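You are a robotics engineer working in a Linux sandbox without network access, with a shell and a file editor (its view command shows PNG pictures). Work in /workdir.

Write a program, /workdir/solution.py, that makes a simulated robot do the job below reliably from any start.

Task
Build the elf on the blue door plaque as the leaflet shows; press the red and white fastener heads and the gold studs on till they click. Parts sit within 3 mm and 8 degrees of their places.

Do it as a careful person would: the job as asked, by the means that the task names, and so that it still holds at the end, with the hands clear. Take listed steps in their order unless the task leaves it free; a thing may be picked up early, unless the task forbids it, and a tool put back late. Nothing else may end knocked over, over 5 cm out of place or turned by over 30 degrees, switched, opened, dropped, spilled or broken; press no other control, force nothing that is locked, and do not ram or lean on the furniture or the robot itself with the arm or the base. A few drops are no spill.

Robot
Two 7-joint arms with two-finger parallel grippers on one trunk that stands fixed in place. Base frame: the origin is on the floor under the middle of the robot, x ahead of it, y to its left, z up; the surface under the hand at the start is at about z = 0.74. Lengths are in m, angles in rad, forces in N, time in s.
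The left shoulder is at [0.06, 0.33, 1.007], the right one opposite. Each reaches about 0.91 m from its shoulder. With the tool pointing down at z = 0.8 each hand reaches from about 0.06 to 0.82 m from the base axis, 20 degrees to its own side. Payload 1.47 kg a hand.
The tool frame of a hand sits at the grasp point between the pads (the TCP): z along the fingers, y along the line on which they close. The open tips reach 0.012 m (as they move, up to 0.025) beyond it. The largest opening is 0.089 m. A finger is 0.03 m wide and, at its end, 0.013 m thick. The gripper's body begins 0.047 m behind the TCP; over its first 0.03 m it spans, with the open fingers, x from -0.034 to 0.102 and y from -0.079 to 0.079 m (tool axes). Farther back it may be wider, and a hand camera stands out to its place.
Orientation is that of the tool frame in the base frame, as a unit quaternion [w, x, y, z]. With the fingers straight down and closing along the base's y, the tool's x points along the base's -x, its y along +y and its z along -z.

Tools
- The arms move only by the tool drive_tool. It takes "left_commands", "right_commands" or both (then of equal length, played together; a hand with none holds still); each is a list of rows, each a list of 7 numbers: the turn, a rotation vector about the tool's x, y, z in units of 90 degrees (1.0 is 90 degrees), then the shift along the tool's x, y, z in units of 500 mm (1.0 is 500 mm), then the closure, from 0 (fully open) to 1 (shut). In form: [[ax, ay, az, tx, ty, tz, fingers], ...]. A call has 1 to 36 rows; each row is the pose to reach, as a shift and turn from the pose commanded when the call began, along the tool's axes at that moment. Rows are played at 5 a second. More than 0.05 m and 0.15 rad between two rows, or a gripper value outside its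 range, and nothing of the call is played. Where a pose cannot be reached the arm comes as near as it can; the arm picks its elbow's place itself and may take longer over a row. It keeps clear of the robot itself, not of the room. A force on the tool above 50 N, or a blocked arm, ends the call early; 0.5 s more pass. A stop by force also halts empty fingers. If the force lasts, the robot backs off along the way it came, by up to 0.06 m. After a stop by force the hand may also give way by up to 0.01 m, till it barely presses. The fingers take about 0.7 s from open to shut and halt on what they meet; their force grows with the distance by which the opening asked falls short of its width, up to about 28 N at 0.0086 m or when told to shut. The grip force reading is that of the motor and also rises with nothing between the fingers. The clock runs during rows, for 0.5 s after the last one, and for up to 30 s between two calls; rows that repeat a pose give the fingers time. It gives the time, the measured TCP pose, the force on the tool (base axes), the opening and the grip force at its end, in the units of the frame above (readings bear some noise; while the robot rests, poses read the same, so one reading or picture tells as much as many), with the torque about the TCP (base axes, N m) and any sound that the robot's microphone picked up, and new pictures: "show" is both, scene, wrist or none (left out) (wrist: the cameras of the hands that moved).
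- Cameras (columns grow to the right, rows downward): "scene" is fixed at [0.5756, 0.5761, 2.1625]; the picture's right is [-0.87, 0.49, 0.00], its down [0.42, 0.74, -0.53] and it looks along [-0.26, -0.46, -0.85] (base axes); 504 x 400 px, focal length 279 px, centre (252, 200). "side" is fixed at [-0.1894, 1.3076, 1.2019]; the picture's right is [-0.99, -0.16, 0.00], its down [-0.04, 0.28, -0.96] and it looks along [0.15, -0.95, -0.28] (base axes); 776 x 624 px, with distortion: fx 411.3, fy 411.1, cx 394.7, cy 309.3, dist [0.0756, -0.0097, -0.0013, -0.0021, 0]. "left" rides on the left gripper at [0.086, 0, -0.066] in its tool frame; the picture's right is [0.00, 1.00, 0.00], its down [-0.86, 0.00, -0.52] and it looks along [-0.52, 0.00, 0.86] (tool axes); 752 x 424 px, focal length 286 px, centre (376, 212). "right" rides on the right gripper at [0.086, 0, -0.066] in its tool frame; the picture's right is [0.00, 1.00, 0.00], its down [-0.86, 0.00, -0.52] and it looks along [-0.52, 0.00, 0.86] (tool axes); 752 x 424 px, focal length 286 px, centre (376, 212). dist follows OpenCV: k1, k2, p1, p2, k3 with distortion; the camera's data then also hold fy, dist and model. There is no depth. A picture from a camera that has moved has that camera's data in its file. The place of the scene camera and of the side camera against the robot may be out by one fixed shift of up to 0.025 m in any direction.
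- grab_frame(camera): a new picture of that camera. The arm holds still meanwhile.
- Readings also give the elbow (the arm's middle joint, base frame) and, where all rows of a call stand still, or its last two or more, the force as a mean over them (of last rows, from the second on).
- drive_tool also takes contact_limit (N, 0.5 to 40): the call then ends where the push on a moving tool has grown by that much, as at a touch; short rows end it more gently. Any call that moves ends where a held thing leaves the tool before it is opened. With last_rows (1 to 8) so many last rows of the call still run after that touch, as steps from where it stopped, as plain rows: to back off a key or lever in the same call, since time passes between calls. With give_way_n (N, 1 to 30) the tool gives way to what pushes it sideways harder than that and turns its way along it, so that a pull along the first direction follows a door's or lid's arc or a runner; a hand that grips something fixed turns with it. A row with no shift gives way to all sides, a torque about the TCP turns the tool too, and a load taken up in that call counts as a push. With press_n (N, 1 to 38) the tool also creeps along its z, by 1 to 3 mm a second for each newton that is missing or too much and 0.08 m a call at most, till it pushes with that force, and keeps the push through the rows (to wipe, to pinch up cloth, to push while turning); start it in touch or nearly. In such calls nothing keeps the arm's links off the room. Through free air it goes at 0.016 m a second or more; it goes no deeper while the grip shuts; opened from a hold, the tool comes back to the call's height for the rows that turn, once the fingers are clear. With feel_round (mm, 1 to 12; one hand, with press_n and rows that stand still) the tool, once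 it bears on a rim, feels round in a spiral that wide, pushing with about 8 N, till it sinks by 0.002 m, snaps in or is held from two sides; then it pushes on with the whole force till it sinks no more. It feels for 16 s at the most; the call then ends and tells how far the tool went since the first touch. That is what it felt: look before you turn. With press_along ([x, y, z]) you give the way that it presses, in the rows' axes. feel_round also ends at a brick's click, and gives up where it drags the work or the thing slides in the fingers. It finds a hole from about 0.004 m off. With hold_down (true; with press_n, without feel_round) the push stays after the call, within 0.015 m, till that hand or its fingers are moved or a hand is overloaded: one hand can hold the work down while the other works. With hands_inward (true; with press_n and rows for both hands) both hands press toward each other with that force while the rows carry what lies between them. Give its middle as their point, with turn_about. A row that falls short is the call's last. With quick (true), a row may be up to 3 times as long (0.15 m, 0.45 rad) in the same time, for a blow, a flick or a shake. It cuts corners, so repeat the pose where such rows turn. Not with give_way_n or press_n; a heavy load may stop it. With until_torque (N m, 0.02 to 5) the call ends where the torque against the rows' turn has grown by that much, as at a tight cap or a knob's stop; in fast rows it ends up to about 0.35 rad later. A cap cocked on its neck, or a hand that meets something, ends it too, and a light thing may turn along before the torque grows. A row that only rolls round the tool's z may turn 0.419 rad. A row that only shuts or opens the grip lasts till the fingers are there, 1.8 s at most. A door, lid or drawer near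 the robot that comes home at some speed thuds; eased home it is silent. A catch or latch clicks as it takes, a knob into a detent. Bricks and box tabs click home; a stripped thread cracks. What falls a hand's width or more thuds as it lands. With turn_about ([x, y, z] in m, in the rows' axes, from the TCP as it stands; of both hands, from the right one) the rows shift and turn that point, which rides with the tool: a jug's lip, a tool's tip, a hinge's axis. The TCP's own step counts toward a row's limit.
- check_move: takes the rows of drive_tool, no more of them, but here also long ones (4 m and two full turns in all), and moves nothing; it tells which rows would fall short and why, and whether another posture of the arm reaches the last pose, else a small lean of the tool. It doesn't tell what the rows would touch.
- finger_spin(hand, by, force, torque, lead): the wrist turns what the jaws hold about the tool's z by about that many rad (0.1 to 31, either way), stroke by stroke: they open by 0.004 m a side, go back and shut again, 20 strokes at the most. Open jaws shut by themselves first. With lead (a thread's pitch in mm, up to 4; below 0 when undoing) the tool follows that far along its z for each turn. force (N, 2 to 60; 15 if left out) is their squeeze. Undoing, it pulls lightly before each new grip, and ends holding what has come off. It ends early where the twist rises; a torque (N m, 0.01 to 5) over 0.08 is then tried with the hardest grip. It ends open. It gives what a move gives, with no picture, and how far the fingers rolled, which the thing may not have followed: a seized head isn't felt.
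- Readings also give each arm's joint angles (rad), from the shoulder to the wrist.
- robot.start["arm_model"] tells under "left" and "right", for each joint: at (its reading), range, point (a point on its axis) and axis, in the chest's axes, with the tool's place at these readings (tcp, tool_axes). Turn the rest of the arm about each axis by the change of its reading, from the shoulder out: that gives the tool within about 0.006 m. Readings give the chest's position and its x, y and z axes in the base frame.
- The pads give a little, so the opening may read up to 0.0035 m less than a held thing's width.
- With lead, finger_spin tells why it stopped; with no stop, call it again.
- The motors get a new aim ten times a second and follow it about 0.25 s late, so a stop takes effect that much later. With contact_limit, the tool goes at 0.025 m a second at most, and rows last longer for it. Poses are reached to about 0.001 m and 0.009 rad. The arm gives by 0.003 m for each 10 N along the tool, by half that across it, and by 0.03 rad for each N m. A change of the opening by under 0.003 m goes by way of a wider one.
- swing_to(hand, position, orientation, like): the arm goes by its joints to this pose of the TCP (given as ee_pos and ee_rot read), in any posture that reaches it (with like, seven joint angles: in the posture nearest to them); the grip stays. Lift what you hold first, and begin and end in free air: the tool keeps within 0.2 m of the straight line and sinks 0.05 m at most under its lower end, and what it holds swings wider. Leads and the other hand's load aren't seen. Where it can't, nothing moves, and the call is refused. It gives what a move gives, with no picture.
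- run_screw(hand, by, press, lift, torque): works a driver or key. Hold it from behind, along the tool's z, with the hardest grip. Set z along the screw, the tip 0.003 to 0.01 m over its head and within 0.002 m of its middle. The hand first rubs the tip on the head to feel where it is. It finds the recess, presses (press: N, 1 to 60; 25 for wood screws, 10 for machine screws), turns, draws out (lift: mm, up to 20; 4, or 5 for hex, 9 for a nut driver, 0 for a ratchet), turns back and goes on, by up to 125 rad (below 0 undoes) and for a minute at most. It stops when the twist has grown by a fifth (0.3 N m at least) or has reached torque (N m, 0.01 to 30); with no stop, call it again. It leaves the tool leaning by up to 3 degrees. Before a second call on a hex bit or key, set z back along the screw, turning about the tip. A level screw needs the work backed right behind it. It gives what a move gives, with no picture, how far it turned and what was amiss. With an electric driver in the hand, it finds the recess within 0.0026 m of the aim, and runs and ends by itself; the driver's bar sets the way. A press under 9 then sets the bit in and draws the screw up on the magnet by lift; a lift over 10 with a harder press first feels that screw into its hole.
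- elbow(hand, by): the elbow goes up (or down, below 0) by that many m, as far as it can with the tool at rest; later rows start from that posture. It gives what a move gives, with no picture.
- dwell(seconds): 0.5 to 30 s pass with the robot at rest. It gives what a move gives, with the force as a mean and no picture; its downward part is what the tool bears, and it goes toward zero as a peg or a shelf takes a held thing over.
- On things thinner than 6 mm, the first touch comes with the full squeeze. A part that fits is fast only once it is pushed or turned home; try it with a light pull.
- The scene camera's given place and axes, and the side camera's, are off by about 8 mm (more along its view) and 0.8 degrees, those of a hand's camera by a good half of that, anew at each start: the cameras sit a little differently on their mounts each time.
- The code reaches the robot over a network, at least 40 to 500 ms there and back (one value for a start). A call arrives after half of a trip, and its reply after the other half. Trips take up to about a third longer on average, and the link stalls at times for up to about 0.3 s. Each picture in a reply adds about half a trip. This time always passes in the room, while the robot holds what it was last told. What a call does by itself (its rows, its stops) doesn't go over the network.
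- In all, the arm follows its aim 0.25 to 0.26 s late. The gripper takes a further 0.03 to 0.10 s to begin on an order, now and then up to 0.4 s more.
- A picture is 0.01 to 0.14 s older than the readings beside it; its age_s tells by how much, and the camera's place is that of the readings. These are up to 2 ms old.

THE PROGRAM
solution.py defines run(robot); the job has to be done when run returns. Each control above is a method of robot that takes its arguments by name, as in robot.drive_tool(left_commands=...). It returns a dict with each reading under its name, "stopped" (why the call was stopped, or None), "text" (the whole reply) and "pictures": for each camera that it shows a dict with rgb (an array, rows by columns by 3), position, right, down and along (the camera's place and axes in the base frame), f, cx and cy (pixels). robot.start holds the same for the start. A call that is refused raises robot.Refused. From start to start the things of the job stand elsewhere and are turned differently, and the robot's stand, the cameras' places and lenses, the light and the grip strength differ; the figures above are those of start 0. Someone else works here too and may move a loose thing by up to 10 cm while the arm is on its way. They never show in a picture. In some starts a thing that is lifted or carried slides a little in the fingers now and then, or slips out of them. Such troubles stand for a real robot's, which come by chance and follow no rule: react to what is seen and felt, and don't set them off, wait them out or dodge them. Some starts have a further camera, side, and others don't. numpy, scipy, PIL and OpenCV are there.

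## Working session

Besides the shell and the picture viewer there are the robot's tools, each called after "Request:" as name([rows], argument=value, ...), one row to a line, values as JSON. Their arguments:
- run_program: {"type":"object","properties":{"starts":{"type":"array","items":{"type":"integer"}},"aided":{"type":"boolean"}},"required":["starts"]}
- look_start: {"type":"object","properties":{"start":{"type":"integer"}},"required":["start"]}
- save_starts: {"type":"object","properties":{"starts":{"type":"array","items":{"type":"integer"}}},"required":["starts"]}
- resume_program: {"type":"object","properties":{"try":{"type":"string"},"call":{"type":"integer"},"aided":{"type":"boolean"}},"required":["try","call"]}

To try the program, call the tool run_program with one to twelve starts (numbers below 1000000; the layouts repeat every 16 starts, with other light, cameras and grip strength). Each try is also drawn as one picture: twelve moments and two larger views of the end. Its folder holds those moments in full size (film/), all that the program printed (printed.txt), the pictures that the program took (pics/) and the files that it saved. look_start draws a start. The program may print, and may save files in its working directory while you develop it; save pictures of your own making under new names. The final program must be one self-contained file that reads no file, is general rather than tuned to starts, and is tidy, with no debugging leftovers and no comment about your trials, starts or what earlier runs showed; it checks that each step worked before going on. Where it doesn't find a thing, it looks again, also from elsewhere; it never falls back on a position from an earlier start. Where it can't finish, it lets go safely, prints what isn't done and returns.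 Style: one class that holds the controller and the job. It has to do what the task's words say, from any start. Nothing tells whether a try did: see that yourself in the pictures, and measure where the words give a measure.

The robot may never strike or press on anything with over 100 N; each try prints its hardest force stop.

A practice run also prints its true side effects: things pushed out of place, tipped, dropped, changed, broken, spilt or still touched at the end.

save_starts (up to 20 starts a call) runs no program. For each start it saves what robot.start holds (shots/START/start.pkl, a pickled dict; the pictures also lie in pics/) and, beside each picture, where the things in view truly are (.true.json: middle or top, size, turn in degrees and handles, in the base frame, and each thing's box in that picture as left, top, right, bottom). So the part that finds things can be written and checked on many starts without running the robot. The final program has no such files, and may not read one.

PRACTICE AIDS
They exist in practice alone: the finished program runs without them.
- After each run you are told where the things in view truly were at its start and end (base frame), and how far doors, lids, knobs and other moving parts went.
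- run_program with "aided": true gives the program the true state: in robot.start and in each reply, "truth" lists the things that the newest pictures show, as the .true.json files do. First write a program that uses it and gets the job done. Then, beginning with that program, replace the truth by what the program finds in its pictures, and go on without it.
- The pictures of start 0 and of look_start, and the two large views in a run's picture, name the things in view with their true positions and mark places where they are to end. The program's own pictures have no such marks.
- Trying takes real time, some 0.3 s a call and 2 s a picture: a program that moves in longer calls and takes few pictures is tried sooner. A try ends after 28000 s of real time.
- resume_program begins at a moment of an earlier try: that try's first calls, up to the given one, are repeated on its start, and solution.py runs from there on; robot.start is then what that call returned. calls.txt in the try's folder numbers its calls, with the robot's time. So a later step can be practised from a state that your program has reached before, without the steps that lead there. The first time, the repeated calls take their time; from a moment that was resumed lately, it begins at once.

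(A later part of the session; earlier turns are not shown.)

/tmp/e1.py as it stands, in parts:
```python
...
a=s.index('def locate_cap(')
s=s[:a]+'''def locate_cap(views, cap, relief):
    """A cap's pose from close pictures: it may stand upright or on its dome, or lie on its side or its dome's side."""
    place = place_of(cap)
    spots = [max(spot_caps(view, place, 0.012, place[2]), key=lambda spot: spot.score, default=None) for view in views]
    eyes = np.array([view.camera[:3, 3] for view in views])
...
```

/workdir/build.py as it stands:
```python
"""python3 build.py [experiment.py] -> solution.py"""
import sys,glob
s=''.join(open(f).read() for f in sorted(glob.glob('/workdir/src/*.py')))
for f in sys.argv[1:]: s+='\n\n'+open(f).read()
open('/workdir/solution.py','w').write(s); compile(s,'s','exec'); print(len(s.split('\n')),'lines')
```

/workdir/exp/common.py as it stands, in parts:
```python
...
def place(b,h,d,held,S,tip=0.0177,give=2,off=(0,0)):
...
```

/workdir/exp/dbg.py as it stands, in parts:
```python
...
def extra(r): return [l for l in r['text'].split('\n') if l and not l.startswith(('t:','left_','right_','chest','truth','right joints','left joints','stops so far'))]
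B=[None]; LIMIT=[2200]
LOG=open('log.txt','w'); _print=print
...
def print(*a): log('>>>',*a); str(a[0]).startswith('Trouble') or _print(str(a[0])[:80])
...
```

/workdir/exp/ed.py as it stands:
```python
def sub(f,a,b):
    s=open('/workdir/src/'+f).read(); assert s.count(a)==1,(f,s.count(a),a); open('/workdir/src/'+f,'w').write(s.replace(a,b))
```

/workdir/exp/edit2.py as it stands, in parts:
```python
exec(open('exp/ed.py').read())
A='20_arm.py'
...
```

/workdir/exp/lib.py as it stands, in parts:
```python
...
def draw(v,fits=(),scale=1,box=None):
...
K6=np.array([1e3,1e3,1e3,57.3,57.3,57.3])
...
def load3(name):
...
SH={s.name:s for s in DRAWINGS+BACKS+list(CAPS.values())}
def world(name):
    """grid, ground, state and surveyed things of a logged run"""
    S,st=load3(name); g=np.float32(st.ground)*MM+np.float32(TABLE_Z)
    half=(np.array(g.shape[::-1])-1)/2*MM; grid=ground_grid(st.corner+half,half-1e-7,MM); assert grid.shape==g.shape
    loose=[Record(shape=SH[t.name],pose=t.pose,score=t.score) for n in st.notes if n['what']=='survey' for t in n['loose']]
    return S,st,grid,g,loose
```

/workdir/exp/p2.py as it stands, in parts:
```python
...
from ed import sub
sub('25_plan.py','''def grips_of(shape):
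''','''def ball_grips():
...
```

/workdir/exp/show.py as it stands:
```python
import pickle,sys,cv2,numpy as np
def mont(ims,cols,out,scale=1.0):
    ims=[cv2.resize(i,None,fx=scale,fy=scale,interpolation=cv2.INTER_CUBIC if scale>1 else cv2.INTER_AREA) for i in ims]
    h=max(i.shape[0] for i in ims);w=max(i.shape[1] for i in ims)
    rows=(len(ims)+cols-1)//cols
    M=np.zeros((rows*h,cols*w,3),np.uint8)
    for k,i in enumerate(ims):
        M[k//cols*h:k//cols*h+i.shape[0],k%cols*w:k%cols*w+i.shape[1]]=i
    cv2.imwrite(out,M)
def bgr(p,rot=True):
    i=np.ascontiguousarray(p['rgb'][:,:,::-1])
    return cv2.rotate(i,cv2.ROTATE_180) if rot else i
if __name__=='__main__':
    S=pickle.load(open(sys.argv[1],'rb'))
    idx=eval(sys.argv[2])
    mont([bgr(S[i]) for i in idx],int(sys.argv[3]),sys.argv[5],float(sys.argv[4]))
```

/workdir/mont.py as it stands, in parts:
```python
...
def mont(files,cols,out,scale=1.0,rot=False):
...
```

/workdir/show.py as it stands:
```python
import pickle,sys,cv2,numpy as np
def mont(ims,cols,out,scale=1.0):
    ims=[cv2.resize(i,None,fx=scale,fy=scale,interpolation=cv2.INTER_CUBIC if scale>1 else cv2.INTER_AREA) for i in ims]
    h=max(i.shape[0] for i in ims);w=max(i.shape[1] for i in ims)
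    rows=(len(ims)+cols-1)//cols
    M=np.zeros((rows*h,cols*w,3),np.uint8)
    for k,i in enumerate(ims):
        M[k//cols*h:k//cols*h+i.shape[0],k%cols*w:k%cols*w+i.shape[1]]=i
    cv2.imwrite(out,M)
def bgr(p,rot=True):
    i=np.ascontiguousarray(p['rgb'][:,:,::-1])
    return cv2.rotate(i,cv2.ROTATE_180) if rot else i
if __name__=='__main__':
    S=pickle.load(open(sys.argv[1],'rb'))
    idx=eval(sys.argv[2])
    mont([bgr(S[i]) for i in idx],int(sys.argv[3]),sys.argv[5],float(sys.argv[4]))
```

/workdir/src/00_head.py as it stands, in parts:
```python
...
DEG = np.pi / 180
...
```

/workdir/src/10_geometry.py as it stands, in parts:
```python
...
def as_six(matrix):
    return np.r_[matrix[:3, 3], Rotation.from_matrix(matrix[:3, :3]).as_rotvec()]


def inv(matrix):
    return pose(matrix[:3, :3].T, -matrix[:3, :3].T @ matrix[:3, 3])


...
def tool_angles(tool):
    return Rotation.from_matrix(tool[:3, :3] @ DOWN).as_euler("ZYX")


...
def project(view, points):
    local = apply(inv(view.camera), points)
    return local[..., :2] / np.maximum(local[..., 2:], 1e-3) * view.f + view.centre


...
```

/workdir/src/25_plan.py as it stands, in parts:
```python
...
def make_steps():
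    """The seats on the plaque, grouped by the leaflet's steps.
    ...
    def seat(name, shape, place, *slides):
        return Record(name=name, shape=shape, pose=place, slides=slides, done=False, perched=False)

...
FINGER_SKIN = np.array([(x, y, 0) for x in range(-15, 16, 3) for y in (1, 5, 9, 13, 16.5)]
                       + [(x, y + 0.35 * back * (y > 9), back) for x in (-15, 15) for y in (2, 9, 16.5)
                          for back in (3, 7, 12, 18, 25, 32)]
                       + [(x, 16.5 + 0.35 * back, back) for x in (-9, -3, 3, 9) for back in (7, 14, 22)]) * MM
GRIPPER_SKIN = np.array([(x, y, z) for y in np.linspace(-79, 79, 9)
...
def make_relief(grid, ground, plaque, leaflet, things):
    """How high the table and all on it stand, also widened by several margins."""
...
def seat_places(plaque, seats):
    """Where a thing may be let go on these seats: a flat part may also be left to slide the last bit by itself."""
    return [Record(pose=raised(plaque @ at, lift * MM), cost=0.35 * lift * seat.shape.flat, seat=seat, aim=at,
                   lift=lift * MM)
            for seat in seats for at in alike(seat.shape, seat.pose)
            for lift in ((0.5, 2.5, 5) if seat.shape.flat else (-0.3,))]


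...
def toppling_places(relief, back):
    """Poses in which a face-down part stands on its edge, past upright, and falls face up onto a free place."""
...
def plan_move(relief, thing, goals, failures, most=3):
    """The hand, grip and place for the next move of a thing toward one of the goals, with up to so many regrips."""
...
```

```bash
cd /workdir; for n in 135 118 141; do echo == $n; grep -E "DROP|>>>|^\[[0-9|]*\] inspect|PLAN|GIVE|TIME" runs/027_start$n/log.txt | cut -c1-150 | awk 'NR<=75'; done
```

```text
== 135
[20|128] inspect thigh 1.00 [673.2 263.6 751.5] slope 1
[20|128] PLAN thigh left 0.9 w 63.8 ov 4.4 [133.7  -0.5   0.2] -> left thigh [73.3  0.   0. ] lift 0.5
[21|143] DROP thigh [594.7 -43.  801.2] 0
[21|146] >>> Trouble: the thigh slipped out of the fingers.
[25|171] inspect thigh 1.00 [595.1 -42.4 777.2] slope 1
[25|171] PLAN thigh left 0.8 w 63.8 ov 4.4 [72.9 14.3  0.4] -> left thigh [73.3 15.   0. ] lift 0.5
[26|185] DROP thigh [592.8 -42.  798.9] 0
[26|188] >>> Trouble: the thigh slipped out of the fingers.
[30|220] inspect thigh 1.00 [593.2 -38.6 773.2] slope 42
[30|220] PLAN thigh left 0.8 w 63.8 ov 4.4 [-106.5  -26.7    0.1] -> left thigh [73.3 15.   0. ] lift 0.5
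[34|260] inspect sleeve 0.98 [ 501.  -390.8  752.2] slope 1
[34|260] PLAN sleeve right 1.1 w 27.9 ov 4.4 [-78.1  14.6  -0.2] -> right sleeve [-100.1   15.     0. ] lift 0.5
[35|276] DROP sleeve [ 676.4 -118.7  794.1] 0
[35|279] >>> Trouble: the sleeve slipped out of the fingers.
[39|295] inspect face-down sleeve 0.97 [ 651.5 -112.3  759.4] slope 0
[39|295] PLAN face-down sleeve right 6.8 w 27.7 ov 4.4 [-116.3   65.2   -0.4] -> rest [570.9 -77.9 796.3] 110 [-20. -45.   0.] 
[40|313] >>> Trouble: the fingers don't get down beside the face-down sleeve.
[44|331] inspect face-down sleeve 0.95 [ 651.2 -112.8  759.6] slope 0
[44|331] PLAN face-down sleeve right 7.3 w 27.7 ov 4.4 [-116.    65.1   -0. ] -> rest [570.9 -77.9 784.3] 110 [-20. -45.   0.] 
[45|346] >>> Trouble: the fingers don't get down beside the face-down sleeve.
[49|369] inspect thigh 0.99 [599.9 324.3 757.8] slope 10
[49|369] PLAN thigh left 2.7 w 33.8 ov 4.4 [-164.3   10.2    1. ] -> right thigh [15.8  0.   0. ] lift 0.5
[53|411] inspect sleeve 1.00 [833.4 197.1 752. ] slope 1
[53|411] PLAN sleeve left 4.3 w 60.6 ov 4.4 [-157.2   28.8    0. ] -> right sleeve [159.9  30.    0. ] lift 2.5
[54|428] DROP sleeve [ 676.5 -120.1  796.4] 0
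[54|430] >>> Trouble: the sleeve slipped out of the fingers.
[58|454] inspect face-down sleeve 0.92 [ 651.5 -112.5  759. ] slope 1
[58|454] PLAN face-down sleeve left 10.6 w 28.0 ov 3.0 [85.2 54.5  1.6] -> rest [540.8 -64.3 796.3] 110 [ 20. -55.   0.] 
[59|479] >>> Trouble: the fingers don't get down beside the face-down sleeve.
[63|513] inspect face-down sleeve 0.91 [ 651.1 -112.8  759.9] slope 2
[63|513] PLAN face-down sleeve right 8.8 w 24.1 ov 3.0 [-109.4   65.6   -3.7] -> rest [667.2 -73.4 784.5] 110 [-60. -45.   0.] 
[64|531] >>> Trouble: the fingers don't get down beside the face-down sleeve.
[88|621] >>> Trouble: no sleeve is to be seen.
[92|650] inspect face-down sleeve 0.92 [ 651.  -112.4  759.5] slope 1
[92|650] PLAN face-down sleeve right 6.5 w 27.7 ov 4.4 [-118.1   54.9   -2.4] -> rest [540.9 -77.9 796.3] 110 [-20. -55.   0.] 
[93|668] >>> Trouble: the fingers don't get down beside the face-down sleeve.
[97|689] inspect face-down sleeve 0.91 [ 651.1 -112.5  759.7] slope 2
[97|689] PLAN face-down sleeve right 8.7 w 24.1 ov 3.0 [-110.6   65.1   -5.2] -> rest [667.2 -73.4 784.5] 110 [-60. -45.   0.] 
[98|708] >>> Trouble: the fingers don't get down beside the face-down sleeve.
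[102|729] inspect face-down sleeve 0.93 [ 651.1 -112.2  759.7] slope 2
[102|729] PLAN face-down sleeve left 9.7 w 28.0 ov 3.0 [86.4 44.4  3.3] -> rest [552.3   4.  759.8] 0 [70. 45.  0.] 
[103|753] >>> Trouble: the fingers don't get down beside the face-down sleeve.
[107|786] inspect face-down sleeve 0.91 [ 651.  -112.8  760. ] slope 1
[107|786] PLAN face-down sleeve right 11.4 w 27.7 ov 4.4 [-118.9   65.1   -3.2] -> rest [540.9 -77.9 796.3] 110 [-20. -45.   0.] 
[108|804] >>> Trouble: the fingers don't get down beside the face-down sleeve.
[132|896] >>> Trouble: no sleeve is to be seen.
[136|919] inspect face-down sleeve 0.92 [ 650.9 -112.1  759.8] slope 1
[136|919] PLAN face-down sleeve right 5.9 w 27.7 ov 4.4 [-118.2   55.    -2.5] -> rest [540.9 -77.9 796.3] 110 [-20. -55.   0.] 
[137|937] >>> Trouble: the fingers don't get down beside the face-down sleeve.
[141|957] inspect face-down sleeve 0.93 [ 651.1 -112.2  759.7] slope 2
[141|957] PLAN face-down sleeve right 8.4 w 27.6 ov 3.0 [-119.5   64.6   -3.8] -> rest [540.9 -77.9 784.3] 110 [-20. -45.   0.] 
[142|974] >>> Trouble: the fingers don't get down beside the face-down sleeve.
[146|993] inspect face-down sleeve 0.93 [ 651.2 -112.4  759.6] slope 3
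[146|993] PLAN face-down sleeve left 9.7 w 28.0 ov 3.0 [86.4 44.3  3.4] -> rest [552.3   4.  759.8] 0 [70. 45.  0.] 
[147|1016] >>> Trouble: the fingers don't get down beside the face-down sleeve.
[151|1044] inspect face-down sleeve 0.92 [ 650.8 -112.6  759.6] slope 1
[151|1044] PLAN face-down sleeve right 11.9 w 27.7 ov 4.4 [-116.7   55.5   -0.7] -> rest [540.9 -77.9 796.3] 110 [-20. -55.   0.] 
[152|1062] >>> Trouble: the fingers don't get down beside the face-down sleeve.
[154|1068] GIVE UP ['right sleeve', 'left sleeve']
== 118
[20|157] inspect thigh 1.00 [554.4 377.  756.4] slope 18
[20|157] PLAN thigh left 1.1 w 63.8 ov 4.4 [179.6 -18.   -3.6] -> right thigh [105.   0.   0.] lift 0.5
[21|177] DROP thigh [661.   60.2 799.3] 0
[21|181] >>> Trouble: the thigh slipped out of the fingers.
[25|204] inspect thigh 0.98 [662.   52.1 769.8] slope 37
[25|204] PLAN thigh right 1.2 w 63.8 ov 4.4 [-75.8  36.6  -0.7] -> left thigh [-107.5    0.     0. ] lift 0.5
[26|224] DROP thigh [654.3  10.2 797.7] 0
[26|228] >>> Trouble: the thigh slipped out of the fingers.
[30|260] inspect thigh 0.93 [653.2   4.1 772.9] slope 57
[30|260] PLAN thigh right 1.4 w 63.8 ov 4.4 [-107.4   56.8   -0.1] -> left thigh [-107.5    0.     0. ] lift 0.5
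[34|308] inspect sleeve 1.00 [613.  375.8 760.5] slope 1
[34|308] PLAN sleeve left 1.0 w 28.3 ov 4.4 [-63.8  15.4  -0.6] -> right sleeve [59.1 15.   0. ] lift 0.5
[39|370] inspect sleeve 0.97 [ 500.  -171.3  752.8] slope 2
[39|370] PLAN sleeve right 1.6 w 28.0 ov 4.4 [177.5   0.2   2.1] -> left sleeve [-71.6   0.    0. ] lift 0.5
[40|386] >>> Trouble: the fingers have no proper hold of the sleeve.
[44|406] inspect thigh 1.00 [418.  332.  745.5] slope 0
[44|406] PLAN thigh left 2.0 w 34.2 ov 4.4 [-80.6  15.2   0.1] -> right thigh [-155.   15.    0.] lift 0.5
[45|437] >>> Trouble: the thigh slipped out of the fingers.
[49|458] inspect sleeve 0.99 [ 496.6 -222.9  751.9] slope 0
[49|458] PLAN sleeve left 3.5 w 60.6 ov 4.4 [81.4 30.3 -0. ] -> left sleeve [18.4 30.   0. ] lift 0.5
[50|479] DROP sleeve [571.6  -7.8 798.8] 0
[50|482] >>> Trouble: the sleeve slipped out of the fingers.
[54|516] inspect sleeve 0.88 [576.9  -8.  770. ] slope 56
[54|516] PLAN sleeve left inf w 28.0 ov 4.4 [ 93.5 -13.2  58.2] -> left sleeve [108.4 -20.   -0. ] lift 0.5
[54|516] >>> Trouble: there is no way to take the sleeve to its seat.
[58|537] inspect sleeve 0.83 [577.   -7.7 769.5] slope 56
[58|537] PLAN sleeve left inf w 28.0 ov 4.4 [ 93.1 -13.2  58.4] -> left sleeve [108.4 -20.   -0. ] lift 0.5
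[58|537] >>> Trouble: there is no way to take the sleeve to its seat.
[62|565] inspect sleeve 0.68 [577.5  -8.1 769.7] slope 58
[62|565] PLAN sleeve left inf w 28.0 ov 4.4 [ 92.6 -13.2  60. ] -> left sleeve [108.4 -20.   -0. ] lift 0.5
[62|565] >>> Trouble: there is no way to take the sleeve to its seat.
[66|593] inspect thigh 1.00 [591.9 195.3 751.4] slope 1
[66|593] PLAN thigh left 5.0 w 34.2 ov 3.0 [30.7 45.3 -1.6] -> right thigh [-155.   45.    0.] lift 0.5
[70|640] inspect sleeve 0.86 [577.2  -8.5 769.2] slope 57
[70|640] PLAN sleeve left inf w 28.0 ov 4.4 [ 93.  -12.8  59.1] -> left sleeve [108.4 -20.   -0. ] lift 0.5
[70|640] >>> Trouble: there is no way to take the sleeve to its seat.
[94|766] >>> Trouble: no sleeve is to be seen.
[98|786] inspect sleeve 0.93 [576.9  -7.9 769.8] slope 56
[98|786] PLAN sleeve left inf w 28.0 ov 4.4 [ 93.6 -13.   58.1] -> left sleeve [108.4 -20.   -0. ] lift 0.5
[98|786] >>> Trouble: there is no way to take the sleeve to its seat.
[102|807] inspect sleeve 0.72 [577.2  -7.6 769.5] slope 56
[102|807] PLAN sleeve left inf w 28.0 ov 4.4 [ 92.7 -14.1  58.6] -> left sleeve [108.4 -20.   -0. ] lift 0.5
[102|807] >>> Trouble: there is no way to take the sleeve to its seat.
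[106|835] inspect sleeve 0.71 [577.7  -8.  769.9] slope 58
[106|835] PLAN sleeve left inf w 28.0 ov 4.4 [ 92.7 -14.3  60.5] -> left sleeve [108.4 -20.   -0. ] lift 0.5
[106|835] >>> Trouble: there is no way to take the sleeve to its seat.
[110|858] inspect sleeve 0.85 [577.4  -8.3 769.6] slope 57
[110|858] PLAN sleeve left inf w 28.0 ov 4.4 [ 92.9 -14.3  59.6] -> left sleeve [108.4 -20.   -0. ] lift 0.5
[110|858] >>> Trouble: there is no way to take the sleeve to its seat.
[134|972] >>> Trouble: no sleeve is to be seen.
[138|997] inspect sleeve 0.76 [577.   -7.5 768.8] slope 57
[138|997] PLAN sleeve left inf w 28.0 ov 4.4 [ 92.8 -13.9  59.1] -> left sleeve [108.4 -20.   -0. ] lift 0.5
[138|997] >>> Trouble: there is no way to take the sleeve to its seat.
[142|1025] inspect sleeve 0.87 [577.2  -8.3 769.7] slope 57
[142|1025] PLAN sleeve left 3.7 w 60.6 ov 3.0 [-159.8   -2.    -2.4] -> left sleeve [-161.6   55.     0. ] lift 0.5
[143|1050] DROP sleeve [569.2  -8.2 794.1] 0
[143|1054] >>> Trouble: the sleeve slipped out of the fingers.
[147|1080] inspect sleeve 0.90 [568.6  -9.7 758.8] slope 2
[147|1080] PLAN sleeve left 1.5 w 28.0 ov 3.0 [108.3  -0.2   1.5] -> left sleeve [108.4   0.    0. ] lift 0.5
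[154|1142] inspect tunic 0.79 [ 757.5 -244.2  754.8] slope 10
[154|1142] PLAN tunic right 2.3 w 14.0 ov 7.0 [-121.5   51.8  -15.7] -> tunic [-91.2  55.    0. ] lift 0.5
[160|1202] inspect boot (mirrored) 0.99 [646.  244.4 760.4] slope 1
[160|1202] PLAN boot (mirrored) left 2.7 w 41.5 ov 3.0 [66.9 14.5  0.3] -> left boot [-151.2   15.     0. ] lift 0.5
[161|1227] DROP boot (mirrored) [700.3   2.7 792.7] 0
[161|1230] >>> Trouble: the boot (mirrored) slipped out of the fingers.
[165|1245] inspect boot (mirrored) 0.98 [703.5 -16.9 768.2] slope 24
[165|1245] PLAN boot (mirrored) left 4.2 w 21.5 ov 3.0 [174.1  36.7 -27.3] -> left boot [178.8  30.    0. ] lift 0.5
[166|1265] DROP boot (mirrored) [702.1   3.3 795.1] 0
[166|1268] >>> Trouble: the boot (mirrored) slipped out of the fingers.
[170|1290] inspect boot (mirrored) 0.77 [709.5  -2.1 765.5] slope 1
[170|1290] PLAN boot (mirrored) right 1.3 w 35.9 ov 4.4 [168.8  15.9   0.1] -> left boot [168.8  15.    0. ] lift 0.5
[174|1324] inspect boot 0.85 [ 726.7 -386.9  757.7] slope 15
[174|1324] PLAN boot right 2.8 w 33.3 ov 4.4 [-135.2   42.   -20.2] -> right boot [168.8  45.    0. ] lift 0.5
[178|1364] inspect hand (mirrored) 0.97 [606.4 484.7 748.8] slope 9
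[178|1364] PLAN hand (mirrored) left 3.3 w 72.3 ov 3.0 [-47.4  23.5  -6.4] -> left hand [78.8 30.   0. ] lift 0.5
== 141
[20|179] inspect sleeve 1.00 [546.1 482.6 749.7] slope 10
[20|179] PLAN sleeve left 0.8 w 28.3 ov 4.4 [-52.3   6.9  -5.8] -> right sleeve [61. 15. -0.] lift 0.5
[21|211] DROP sleeve [631.5 -23.6 794.5] 0
[21|215] >>> Trouble: the sleeve slipped out of the fingers.
[25|245] inspect face-down sleeve 0.99 [611.3 -13.8 759.4] slope 1
[25|245] PLAN face-down sleeve left 9.8 w 27.7 ov 4.4 [66.3 45.   1.1] -> rest [552.5  87.1 759.8] 0 [80. 45. -0.] 
[28|295] inspect face-down sleeve 0.98 [550.5  86.9 759.8] slope 0
[28|295] PLAN face-down sleeve left 4.0 w 28.1 ov 4.4 [100.2  65.3   0.2] -> rest [526.1  33.9 784.3] 110 [ 20. -45.  -0.] 
[33|352] inspect sleeve 1.00 [508.9  22.  759.1] slope 1
[33|352] PLAN sleeve left 2.2 w 27.9 ov 3.0 [54.2 -0.1  0.8] -> right sleeve [81.  0.  0.] lift 0.5
[34|370] DROP sleeve [633.8 -21.4 793.6] 0
[34|374] >>> Trouble: the sleeve slipped out of the fingers.
[38|397] inspect sleeve 0.88 [633.5 -22.2 759.1] slope 1
[38|397] PLAN sleeve right 1.4 w 28.0 ov 3.0 [-108.9   -0.    -1.2] -> right sleeve [-109.    0.    0.] lift 0.5
[42|440] inspect sleeve 0.98 [ 533.  -173.7  751.5] slope 2
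[42|440] PLAN sleeve left 2.2 w 28.0 ov 3.0 [-146.    -0.2   -1.5] -> left sleeve [110.3   0.    0. ] lift 0.5
[44|470] >>> Trouble: the sleeve slipped out of the fingers.
[48|491] inspect face-down sleeve 0.96 [608.5  59.6 759.9] slope 1
[48|491] PLAN face-down sleeve left 7.4 w 27.7 ov 4.4 [117.   65.1   1.9] -> rest [562.4 -15.7 796.5] 110 [ 54.1 -44.5  13.2] 
[49|516] >>> Trouble: the fingers don't get down beside the face-down sleeve.
[53|539] inspect face-down sleeve 0.96 [608.1  59.2 759.7] slope 2
[53|539] PLAN face-down sleeve left 7.9 w 60.6 ov 4.4 [-144.8   -1.5    0.3] -> rest [477.5 -62.9 759.8] 0 [60.  0.  0.] 
[56|586] inspect face-down sleeve 0.87 [477.3 -61.9 759.5] slope 0
[56|586] PLAN face-down sleeve right 4.2 w 27.7 ov 4.4 [-39.1  64.8   1. ] -> rest [526.1  20.3 784.3] 110 [-20. -45.   0.] 
[61|658] inspect sleeve 1.00 [513.1  37.8 759.1] slope 0
[61|658] PLAN sleeve left 3.0 w 28.3 ov 4.4 [117.4  15.1  -0.3] -> left sleeve [100.3  15.    0. ] lift 0.5
[65|696] inspect thigh 1.00 [768.2 226.6 751.4] slope 0
[65|696] PLAN thigh left 3.4 w 33.8 ov 4.4 [177.6  14.6   0. ] -> right thigh [-163.1   15.     0. ] lift 0.5
[66|709] >>> Trouble: the fingers have no proper hold of the thigh.
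[70|728] inspect thigh 1.00 [433.  290.6 748.2] slope 10
[70|728] PLAN thigh left 3.3 w 63.8 ov 4.4 [176.   -9.9  -1.4] -> left thigh [ 74.4 -20.   -0. ] lift 0.5
[71|757] DROP thigh [548.   52.8 797.7] 0
[71|761] >>> Trouble: the thigh slipped out of the fingers.
[75|779] inspect thigh 0.84 [546.2  53.5 759.7] slope 1
[75|779] PLAN thigh left 0.9 w 63.8 ov 4.4 [-105.6   15.3   -0.8] -> left thigh [-105.6   15.     0. ] lift 0.5
[76|801] DROP thigh [547.6  50.9 797.7] 0
[76|804] >>> Trouble: the thigh slipped out of the fingers.
[80|823] inspect thigh 0.98 [543.4  46.7 770.5] slope 48
[80|823] PLAN thigh left 1.5 w 63.8 ov 4.4 [ 85.2 -17.7  -6.8] -> left thigh [74.4 30.  -0. ] lift 0.5
[84|863] inspect thigh 1.00 [769.6 226.5 751. ] slope 0
[84|863] PLAN thigh left 6.8 w 33.8 ov 4.4 [177.7  14.7  -0.1] -> right thigh [-163.1   15.     0. ] lift 0.5
[85|884] >>> Trouble: the fingers have no proper hold of the thigh.
[89|901] inspect thigh 1.00 [772.7 227.  751.2] slope 0
[89|901] PLAN thigh left 10.6 w 34.1 ov 4.4 [-171.3   29.6    0.3] -> right thigh [-153.1   30.     0. ] lift 0.5
[95|958] inspect tunic 0.93 [ 770.8 -368.9  752.9] slope 8
[95|958] PLAN tunic right 1.6 w 18.0 ov 5.5 [173.    6.8  -0.2] -> tunic [-179.4   15.     0. ] lift 0.5
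[96|972] >>> Trouble: the fingers have no proper hold of the tunic.
[100|987] inspect tunic 0.92 [ 859.5 -398.5  744.8] slope 0
[100|987] PLAN tunic right 4.1 w 18.0 ov 5.5 [176.6  30.2  -0.2] -> tunic [-179.4   30.     0. ] lift 0.5
[106|1050] inspect boot 0.94 [ 431.9 -438.9  749.1] slope 5
[106|1050] PLAN boot right 2.5 w 35.9 ov 4.4 [-111.6    5.3    0.3] -> right boot [-169.4    0.     0. ] lift 0.5
[107|1090] DROP boot [504.2 -11.2 791.8] 0
[107|1094] >>> Trouble: the boot slipped out of the fingers.
[111|1116] inspect boot 0.98 [498.8 -28.2 767.8] slope 22
[111|1116] PLAN boot left 3.6 w 21.5 ov 4.4 [156.6  33.5 -24.3] -> right boot [-179.4   45.     0. ] lift 0.5
[112|1136] DROP boot [500.6  -9.8 794.2] 0
[112|1139] >>> Trouble: the boot slipped out of the fingers.
[116|1167] inspect boot 0.93 [491.  -13.1 772.2] slope 18
[116|1167] PLAN boot left 1.6 w 35.9 ov 4.4 [-173.5    5.4  -17. ] -> right boot [-169.4    0.     0. ] lift 0.5
[120|1204] inspect hand 0.97 [ 498.4 -298.   750.5] slope 1
[120|1204] PLAN hand left 3.3 w 29.7 ov 3.0 [76.4 30.8 -0. ] -> right hand [-159.4   30.     0. ] lift 0.5
[121|1227] DROP hand [614.8 -50.1 792.2] 0
[121|1230] >>> Trouble: the hand slipped out of the fingers.
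[125|1262] inspect hand 0.95 [596.4 -58.6 769. ] slope 18
[125|1262] PLAN hand left 2.5 w 26.9 ov 4.4 [-149.3   31.1   -9.2] -> right hand [-149.4   15.     0. ] lift 0.5
[129|1298] inspect hand (mirrored) 0.94 [541.2 287.4 750. ] slope 1
[129|1298] PLAN hand (mirrored) left 4.6 w 32.4 ov 3.0 [38.   0.5 -0.7] -> left hand [150.6   0.    0. ] lift 5.0
[130|1325] DROP hand (mirrored) [615.8 101.4 796.2] 0
[130|1329] >>> Trouble: the hand (mirrored) slipped out of the fingers.
[134|1352] inspect hand (mirrored) 0.82 [597.3 109.5 764.3] slope 1
[134|1352] PLAN hand (mirrored) right 2.7 w 29.6 ov 3.0 [151.3  15.3   0.9] -> left hand [150.6  15.    0. ] lift 0.5
[138|1393] inspect boot (mirrored) 0.98 [456.4 427.9 755.3] slope 16
[138|1393] PLAN boot (mirrored) left 4.7 w 41.5 ov 3.0 [102.7  23.2 -15.1] -> left boot [30.6 15.   0. ] lift 0.5
[139|1412] >>> Trouble: the fingers have no proper hold of the boot (mirrored).
[141|1421] TIME CAP
```

```bash
cd /workdir; grep -A9 -E "^\[(65|84|138)\|[0-9]*\] PLAN" runs/027_start141/log.txt | cut -c1-190; echo; grep -A4 -E "^\[(39|58|63|102)\|[0-9]*\] PLAN" runs/027_start135/log.txt | cut -c1-190; grep -A4 -E "^\[(48)\|[0-9]*\] PLAN" runs/027_start141/log.txt | cut -c1-190
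cat > exp/t2.py <<'E'
exec(open('exp/lib.py').read())
ims=[]
for run,ns,P in(('027_start135',(38,39),(.651,-.112,.76)),('027_start141',(47,48),(.608,.059,.76)),('027_start118',(53,141),(.577,-.008,.77))):
    S,st=load3(run)
    for n in ns: v=S[n]; ims.append(draw(v,[],2,(project(v,np.array(P)),130)))
mont(ims,3,'v/a.png')
E
./py exp/t2.py
```

```text
[65|696] PLAN thigh left 3.4 w 33.8 ov 4.4 [177.6  14.6   0. ] -> right thigh [-163.1   15.     0. ] lift 0.5
[66|700]  last 1.00 [ 0. -0. -0.] [ 0.1 -0.   0. ]
[66|708]   squeeze 28.8 -> 30.1 F 3 dt 1.8 dz 0.5 [-0.2  0.2]  [-0.5  0.   2.4]
[66|709]   squeeze 40.8 -> 41.2 F 0 dt 1.5 dz 0.5 [-0.2  0.2]  [ 0.6 -0.2 -0.2]
[66|709] >>> Trouble: the fingers have no proper hold of the thigh.
[68|717]  plaque [0.5 1.1 0.7 0. ]
[68|717] round [767.7 226.2 751.6] thi1.00 boo0.99 han0.99 hea0.99 han0.95 tun0.93 red0.92 red0.91 gol0.90 whi0.89 gol0.88 red0.81 whi0.77 boo0.93 whi0.90 red0.83 thi1.00
[70|728]  plaque None
[70|728] inspect thigh 1.00 [433.  290.6 748.2] slope 10
[70|728] PLAN thigh left 3.3 w 63.8 ov 4.4 [176.   -9.9  -1.4] -> left thigh [ 74.4 -20.   -0. ] lift 0.5
--
[84|863] PLAN thigh left 6.8 w 33.8 ov 4.4 [177.7  14.7  -0.1] -> right thigh [-163.1   15.     0. ] lift 0.5
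[85|873]  last 1.00 [-0.1  0.4 -0. ] [-0.   0.4  0.2]
[85|880]   squeeze 28.8 -> 30.9 F 6 dt 1.8 dz 0.1 [-0.5  0.3]  [-0.2 -0.5  2.1]
[85|882]   squeeze 0.0 -> 0.2 F 22 dt 1.6 dz 0.1 [-0.5  0.3]  [-0.5 -0.1  6.7]
[85|884]   squeeze 40.8 -> 40.9 F 0 dt 2.2 dz 0.1 [-0.5  0.3]  [ 0.2 -0.1 -0.4]
[85|884] >>> Trouble: the fingers have no proper hold of the thigh.
[87|892]  plaque [-0.1 -0.2  0.6 -0. ]
[87|892] round [769.6 226.8 750.9] boo0.99 han0.99 hea0.99 han0.95 tun0.93 red0.92 red0.91 gol0.90 whi0.89 gol0.88 red0.81 whi0.77 boo0.93 whi0.90 red0.83 thi0.99
[89|901]  plaque [-0.  -0.1  0.4 -0. ]
[89|901] inspect thigh 1.00 [772.7 227.  751.2] slope 0
--
[138|1393] PLAN boot (mirrored) left 4.7 w 41.5 ov 3.0 [102.7  23.2 -15.1] -> left boot [30.6 15.   0. ] lift 0.5
[139|1402]  last 0.97 [-0.2  0.1 -0.2] [-0.2  0.1 -0.2]
[139|1410]   squeeze 36.5 -> 37.4 F 6 dt 1.6 dz -0.2 [-0.4  0.6]  [-1.9  1.4  4.4]
[139|1412]   squeeze 48.5 -> 48.5 F 0 dt 2.0 dz -0.2 [-0.4  0.6]  [ 0.5 -0.3  0.1]
[139|1412] >>> Trouble: the fingers have no proper hold of the boot (mirrored).
[141|1421]  plaque None
[141|1421] round [456.7 428.1 755.6] hea0.99 red0.91 whi0.77 gol0.91 whi0.72 red0.92 whi0.91 whi0.88 gol0.85 red0.86 red0.88 boo0.99
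[141|1421] TIME CAP
[141|1421] cpu 289

[39|295] PLAN face-down sleeve right 6.8 w 27.7 ov 4.4 [-116.3   65.2   -0.4] -> rest [570.9 -77.9 796.3] 110 [-20. -45.   0.] 
[40|308]  last 0.96 [0.5 0.4 0. ] [0.5 0.3 0.2]
[40|313]   drive [15, 3] err [0.3 0.7 4.9] w 34.3 stopped in row 5 (right hand): the force on the tool changed by as much as was asked; the commanded pose now lies on the row's line, as far 
[40|313] >>> Trouble: the fingers don't get down beside the face-down sleeve.
[42|319]  plaque [ 0.   0.2  0.1 -0.1]
--
[58|454] PLAN face-down sleeve left 10.6 w 28.0 ov 3.0 [85.2 54.5  1.6] -> rest [540.8 -64.3 796.3] 110 [ 20. -55.   0.] 
[59|475]  last 0.91 [0.  0.6 0. ] [0.  0.5 0. ]
[59|479]   drive [15, 3] err [0.2 0.4 7.8] w 35.1 stopped in row 4 (left hand): the force on the tool changed by as much as was asked; the commanded pose now lies on the row's line, as far a
[59|479] >>> Trouble: the fingers don't get down beside the face-down sleeve.
[59|494] SWING right [ 2.7 -0.7 -2.1  1.7 -0.8  0.9  0.6] [ 0.5  0.4 -0.   1.8 -0.   0.8  0.1] [615.7 -73.4 910.3]
--
[63|513] PLAN face-down sleeve right 8.8 w 24.1 ov 3.0 [-109.4   65.6   -3.7] -> rest [667.2 -73.4 784.5] 110 [-60. -45.   0.] 
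[64|528]  last 0.92 [ 0.4  0.9 -0. ] [0.4 0.7 0.3]
[64|531]   drive [15, 3] err [ 0.1 -0.1 11.8] w 30.9 stopped in row 3 (right hand): the force on the tool changed by as much as was asked; the commanded pose now lies on the row's line, as f
[64|531] >>> Trouble: the fingers don't get down beside the face-down sleeve.
[66|538]  plaque [-0.1  0.2 -0.1 -0.1]
--
[102|729] PLAN face-down sleeve left 9.7 w 28.0 ov 3.0 [86.4 44.4  3.3] -> rest [552.3   4.  759.8] 0 [70. 45.  0.] 
[103|749]  last 0.94 [ 0.1  0.4 -0.1] [ 0.2  0.4 -0.2]
[103|753]   drive [15, 3] err [ 0.3 -0.   8. ] w 34.7 stopped in row 4 (left hand): the force on the tool changed by as much as was asked; the commanded pose now lies on the row's line, as f
[103|753] >>> Trouble: the fingers don't get down beside the face-down sleeve.
[103|767] SWING right [ 2.7 -0.6 -2.1  1.8 -0.7  0.8  0.6] [ 0.4  0.3  0.   1.9 -0.   0.6  0.1] [608.5 -74.4 908.3]
[48|491] PLAN face-down sleeve left 7.4 w 27.7 ov 4.4 [117.   65.1   1.9] -> rest [562.4 -15.7 796.5] 110 [ 54.1 -44.5  13.2] 
[48|505] FLIP left [ 0.3  0.5  0.3  1.9 -0.2  0.7  0.2] [-0.9  1.3  1.2  2.2 -0.3 -0.1 -1.2] [562.6  28.  838. ] [154.1   7.1   0. ] [602.3  73.1 834.5] [117.   65.1   1.9]
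[48|508] SWING left [-0.9  1.2  1.3  2.3 -0.3 -0.1 -1.1] [-0.9  1.2  1.3  2.3 -0.3 -0.1 -1.1] [603.6  70.4 898.3]
[49|510]  last 0.96 [-0.2  0.4 -0. ] [-0.2  0.3 -0.3]
[49|516]   drive [15, 3] err [-0.9 -0.6  3.6] w 34.2 stopped in row 6 (left hand): the force on the tool changed by as much as was asked; the commanded pose now lies on the row's line, as fa
```

View /workdir/v/a.png

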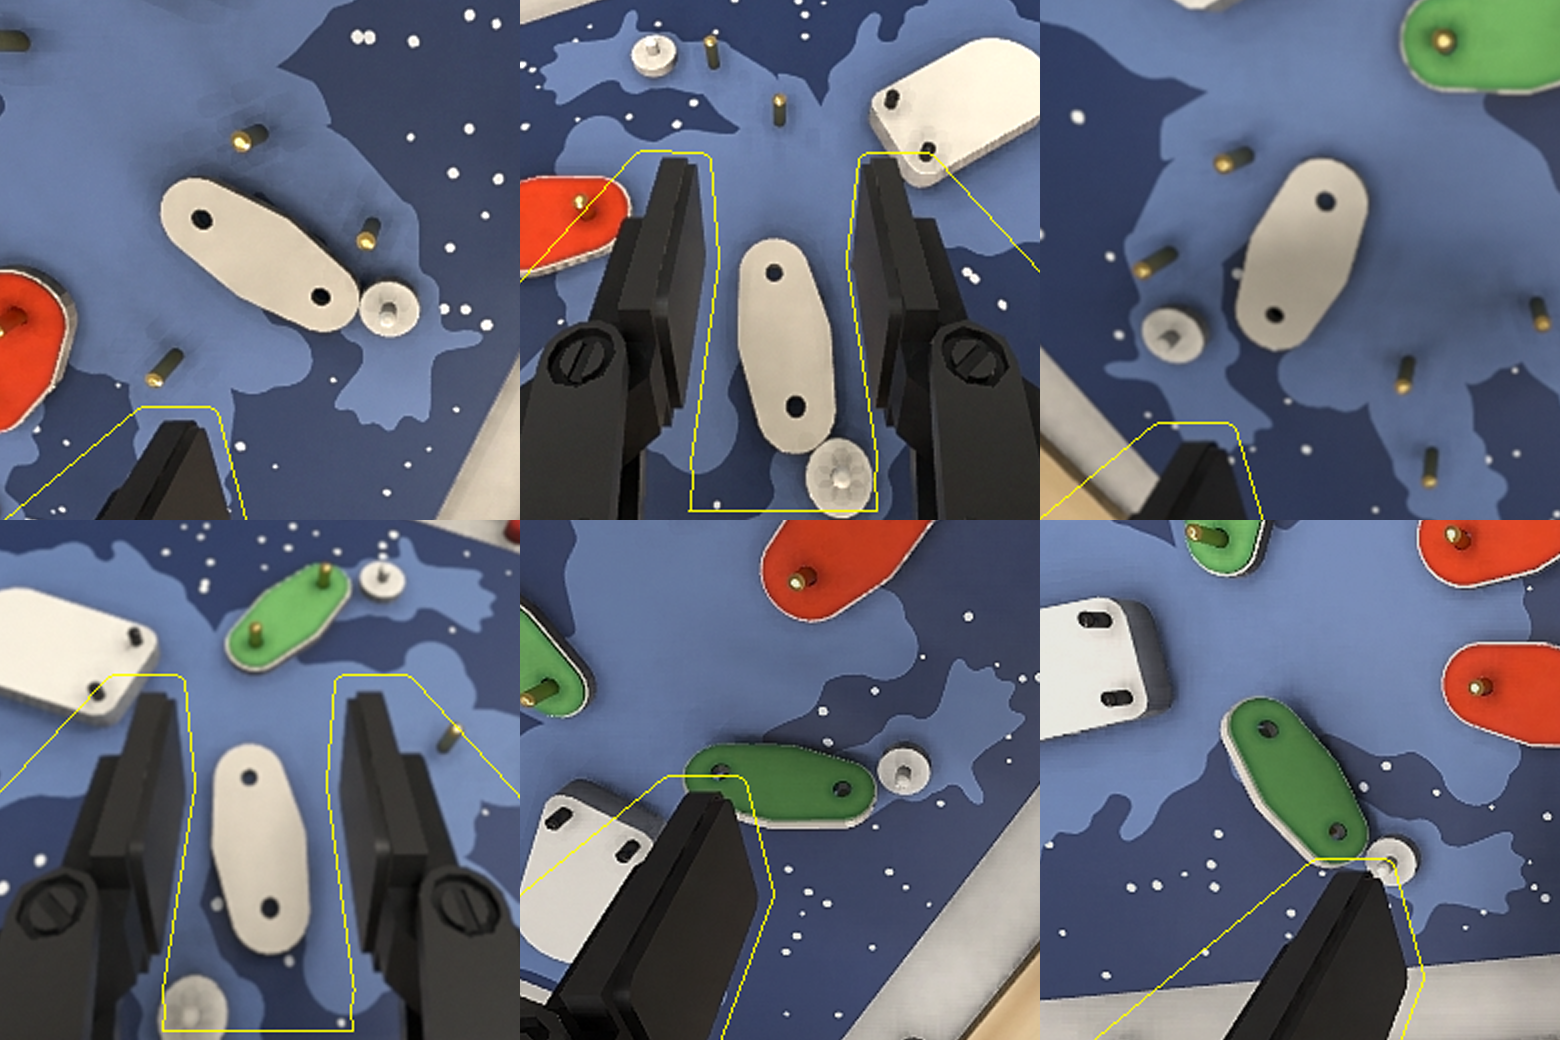

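```bash
cd /workdir; cat exp/ep2.py; ls runs | tr '\n' ' ' | cut -c1-1500
```

```text
exec(open('exp/lib.py').read())
import collections
out={}
for d in sorted(glob.glob('runs/025*/state.pkl')+glob.glob('runs/021*/state.pkl')):
    S,st,grid,g,loose=world(d.split('/')[1]); steps=make_steps(); seated=[]
    if 'PLAQUE MOVED' in open(d[:-9]+'log.txt').read(): continue
    for seats in steps:
        for seat in seats:
            if seat.shape.flat:
                c=[t for t in loose if t.shape is seat.shape]
                if not c: continue
                t=max(c,key=lambda t:t.score); loose=[x for x in loose if x is not t]
                R=make_relief(grid,g,st.plaque,st.leaflet,seated+loose); m=plan_move(R,t,seat_places(st.plaque,[seat]),[])
                out[d[5:-10],seat.name]=(m.cost,m.width,m.overlap,tool_angles(m.grip)[1]/DEG,bool(m.place.seat))
            seated.append(Record(shape=seat.shape,pose=st.plaque@seat.pose))
        if not seats[0].shape.flat: loose=[t for t in loose if t.shape.flat]
pickle.dump(out,open(sys.argv[1],'wb'))
K=collections.defaultdict(list)
for (r,n),v in out.items(): K[n.split()[-1]].append(v)
for k,v in K.items(): v=np.array(v); print(k,len(v),'cost %.2f max %.1f regrips %d'%(v[:,0].mean(),v[:,0].max(),(v[:,4]==0).sum()),'shallow',(v[:,2]<.004).sum(),dict(collections.Counter('%.0f/%.0f'%(a*1e3,t) for a,t in v[:,[1,3]]).most_common(6)))
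print([len(grips_of(d).tools) for d in DRAWINGS])
003_start0 004_start1 004_start2 005_start0 006_start0 007_start0 008_start0 009_start0 010_start16 010_start17 011_start18 011_start19 011_start20 011_start21 011_start22 011_start23 011_start24 012_start25 012_start26 012_start27 012_start28 012_start29 012_start30 012_start31 013_start20 013_start34 013_start35 013_start37 013_start40 013_start43 013_start47 014_start0 014_start1 014_start4 015_start48 015_start50 015_start51 015_start52 015_start53 015_start63 016_start51 017_start67 018_start65 018_start70 018_start71 018_start72 018_start73 018_start74 018_start75 018_start76 018_start77 018_start78 018_start79 018_start83 019_start65 019_start71 019_start72 019_start74 019_start75 019_start77 019_start79 019_start83 020_start65 020_start74 021_start106 021_start108 021_start110 021_start97 022_start114 022_start115 022_start117 022_start118 022_start120 022_start123 022_start124 022_start127 023_start118 023_start120 024_start115 024_start117 024_start120 025_start114 025_start115 025_start117 025_start118 025_start120 025_start123 025_start124 025_start127 026_start128 026_start129 026_start132 026_start135 026_start137 026_start138 026_start141 026_start142 027_start118 027_start129 027_start132 027_start135 027_start137 027_start138 027_start141 027_start142 
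```

```bash
cd /workdir; (T=500 ./py exp/ep2.py /tmp/e_old.pkl > /tmp/e_old.txt; ) & sleep 8; cat > exp/edit1.py <<'E'
exec(open('exp/ed.py').read())
sub('25_plan.py','''                       + [(x, y + 0.35 * back * (y > 9), back) for x in (-15, 15) for y in (2, 9, 16.5)
                          for back in (3, 7, 12, 18, 25, 32)]
''','''                       + [(x, y, back) for x in (-15, 15) for back in (3, 7, 12, 17, 22, 27, 32, 37)
                          for y in np.linspace(2, 16.5 + 0.35 * back, 6)]
''')
E
python3 exp/edit1.py; time T=500 ./py exp/ep2.py /tmp/e_new.pkl; wait; cat /tmp/e_old.txt
```

```text
thigh 18 cost 2.85 max 7.2 regrips 1 shallow 3 {'34/0': 4, '64/0': 3, '34/15': 3, '64/15': 3, '34/-20': 2, '34/30': 2}
sleeve 18 cost 2.68 max 6.9 regrips 2 shallow 5 {'28/15': 7, '28/45': 3, '28/0': 3, '61/30': 2, '28/-20': 1, '61/15': 1}
tunic 9 cost 3.29 max 10.3 regrips 2 shallow 0 {'14/0': 3, '14/15': 2, '18/15': 2, '14/45': 1, '14/30': 1}
boot 18 cost 3.33 max 8.0 regrips 1 shallow 6 {'36/0': 7, '36/30': 2, '42/15': 1, '58/0': 1, '58/15': 1, '21/45': 1}
hand 17 cost 4.40 max 8.8 regrips 0 shallow 12 {'27/15': 3, '27/0': 2, '30/15': 2, '72/30': 2, '72/45': 1, '28/15': 1}
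head 9 cost 3.62 max 11.3 regrips 2 shallow 0 {'12/15': 3, '12/30': 2, '12/65': 2, '12/45': 2}
[5575, 892, 1470, 1468, 1054, 1054, 635, 622]
thigh 18 cost 2.85 max 7.2 regrips 1 shallow 3 {'34/0': 4, '64/0': 3, '34/15': 3, '64/15': 3, '34/-20': 2, '34/30': 2}
sleeve 18 cost 2.68 max 6.9 regrips 1 shallow 6 {'28/15': 7, '28/45': 3, '28/0': 3, '61/30': 2, '61/15': 2, '28/30': 1}
tunic 9 cost 3.29 max 10.3 regrips 2 shallow 0 {'14/0': 3, '14/15': 2, '18/15': 2, '14/45': 1, '14/30': 1}
boot 18 cost 3.33 max 8.0 regrips 1 shallow 6 {'36/0': 7, '36/30': 2, '42/15': 1, '58/0': 1, '58/15': 1, '21/45': 1}
hand 17 cost 4.38 max 8.8 regrips 0 shallow 11 {'27/0': 2, '30/15': 2, '72/30': 2, '27/15': 2, '72/45': 1, '28/15': 1}
head 9 cost 3.62 max 11.3 regrips 2 shallow 0 {'12/15': 3, '12/30': 2, '12/65': 2, '12/45': 2}
[5575, 892, 1470, 1468, 1054, 1054, 635, 622]
real	7m0.307s
user	11m0.973s
sys	0m33.462s
```

```bash
cd /workdir; grep -n -A4 "^FINGER_SKIN" src/25_plan.py; cat > exp/t2.py <<'E'
exec(open('exp/lib.py').read())
for run,n in(('027_start135',39),('027_start141',48),('027_start118',54),('027_start118',98)):
    S,st,grid,g,loose=world(run)
    d=[x for x in st.notes if x['what']=='part' and x['n']==n][-1]; f=Record(shape=SH[d['name']],pose=d['fit'])
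    names=[x for x in st.notes if 'seated' in x and x['n']<=n][-1]['seated']
    seats=list(chain(*make_steps())); done=[Record(shape=x.shape,pose=st.plaque@x.pose) for x in seats if x.name in names]
    rel=make_relief(grid,g,st.plaque,st.leaflet,done)
    own=[x for x in seats if x.shape is f.shape and x.name not in names]
    t=time.time(); m=plan_move(rel,f,toppling_places(rel,f.shape) if f.shape.face_down else seat_places(st.plaque,own),[],3)
    print(run,d['name'],as_six(inv(st.plaque)@f.pose)*K6,m.hand,m.cost,m.width,m.overlap,tool_angles(m.source@m.grip)/DEG,m.place.seat and m.place.seat.name,'%.1fs'%(time.time()-t))
E
./py exp/t2.py
```

```text
160:FINGER_SKIN = np.array([(x, y, 0) for x in range(-15, 16, 3) for y in (1, 5, 9, 13, 16.5)]
161-                       + [(x, y, back) for x in (-15, 15) for back in (3, 7, 12, 17, 22, 27, 32, 37)
162-                          for y in np.linspace(2, 16.5 + 0.35 * back, 6)]
163-                       + [(x, 16.5 + 0.35 * back, back) for x in (-9, -3, 3, 9) for back in (7, 14, 22)]) * MM
164-GRIPPER_SKIN = np.array([(x, y, z) for y in np.linspace(-79, 79, 9)
027_start135 face-down sleeve [ 41.31  -5.43   5.42  -0.08   0.24 -15.54] right 10.194347544609439 0.027982687764909205 0.003 [-106.09   45.22   -0.16] None 10.2s
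027_start141 face-down sleeve [ -32.55   -3.73    5.86    0.31   -1.03 -145.34] left 7.746622835667976 0.06059517671951213 0.0044 [35.29  0.81  0.01] None 7.2s
027_start118 sleeve [-47.21  12.13  16.06  55.6    8.5   21.04] left 3.653762075641067 0.06057296306571985 0.003 [-159.52   -0.86   -2.28] left sleeve 1.5s
027_start118 sleeve [-47.13  12.17  15.83  55.59   8.72  20.99] left 3.653762075641067 0.06057296306571985 0.003 [-159.47   -0.89   -2.08] left sleeve 0.2s
```

```bash
cd /workdir; rm -rf src_027; cp -r src src_027; sed -i 's/LIMIT=\[2200\]/LIMIT=[3000]/' exp/dbg.py; python3 build.py exp/dbg.py; rm -rf runs/02[1-4]_*/pics runs/02[1-4]_*/film
```

```text
2372 lines
```

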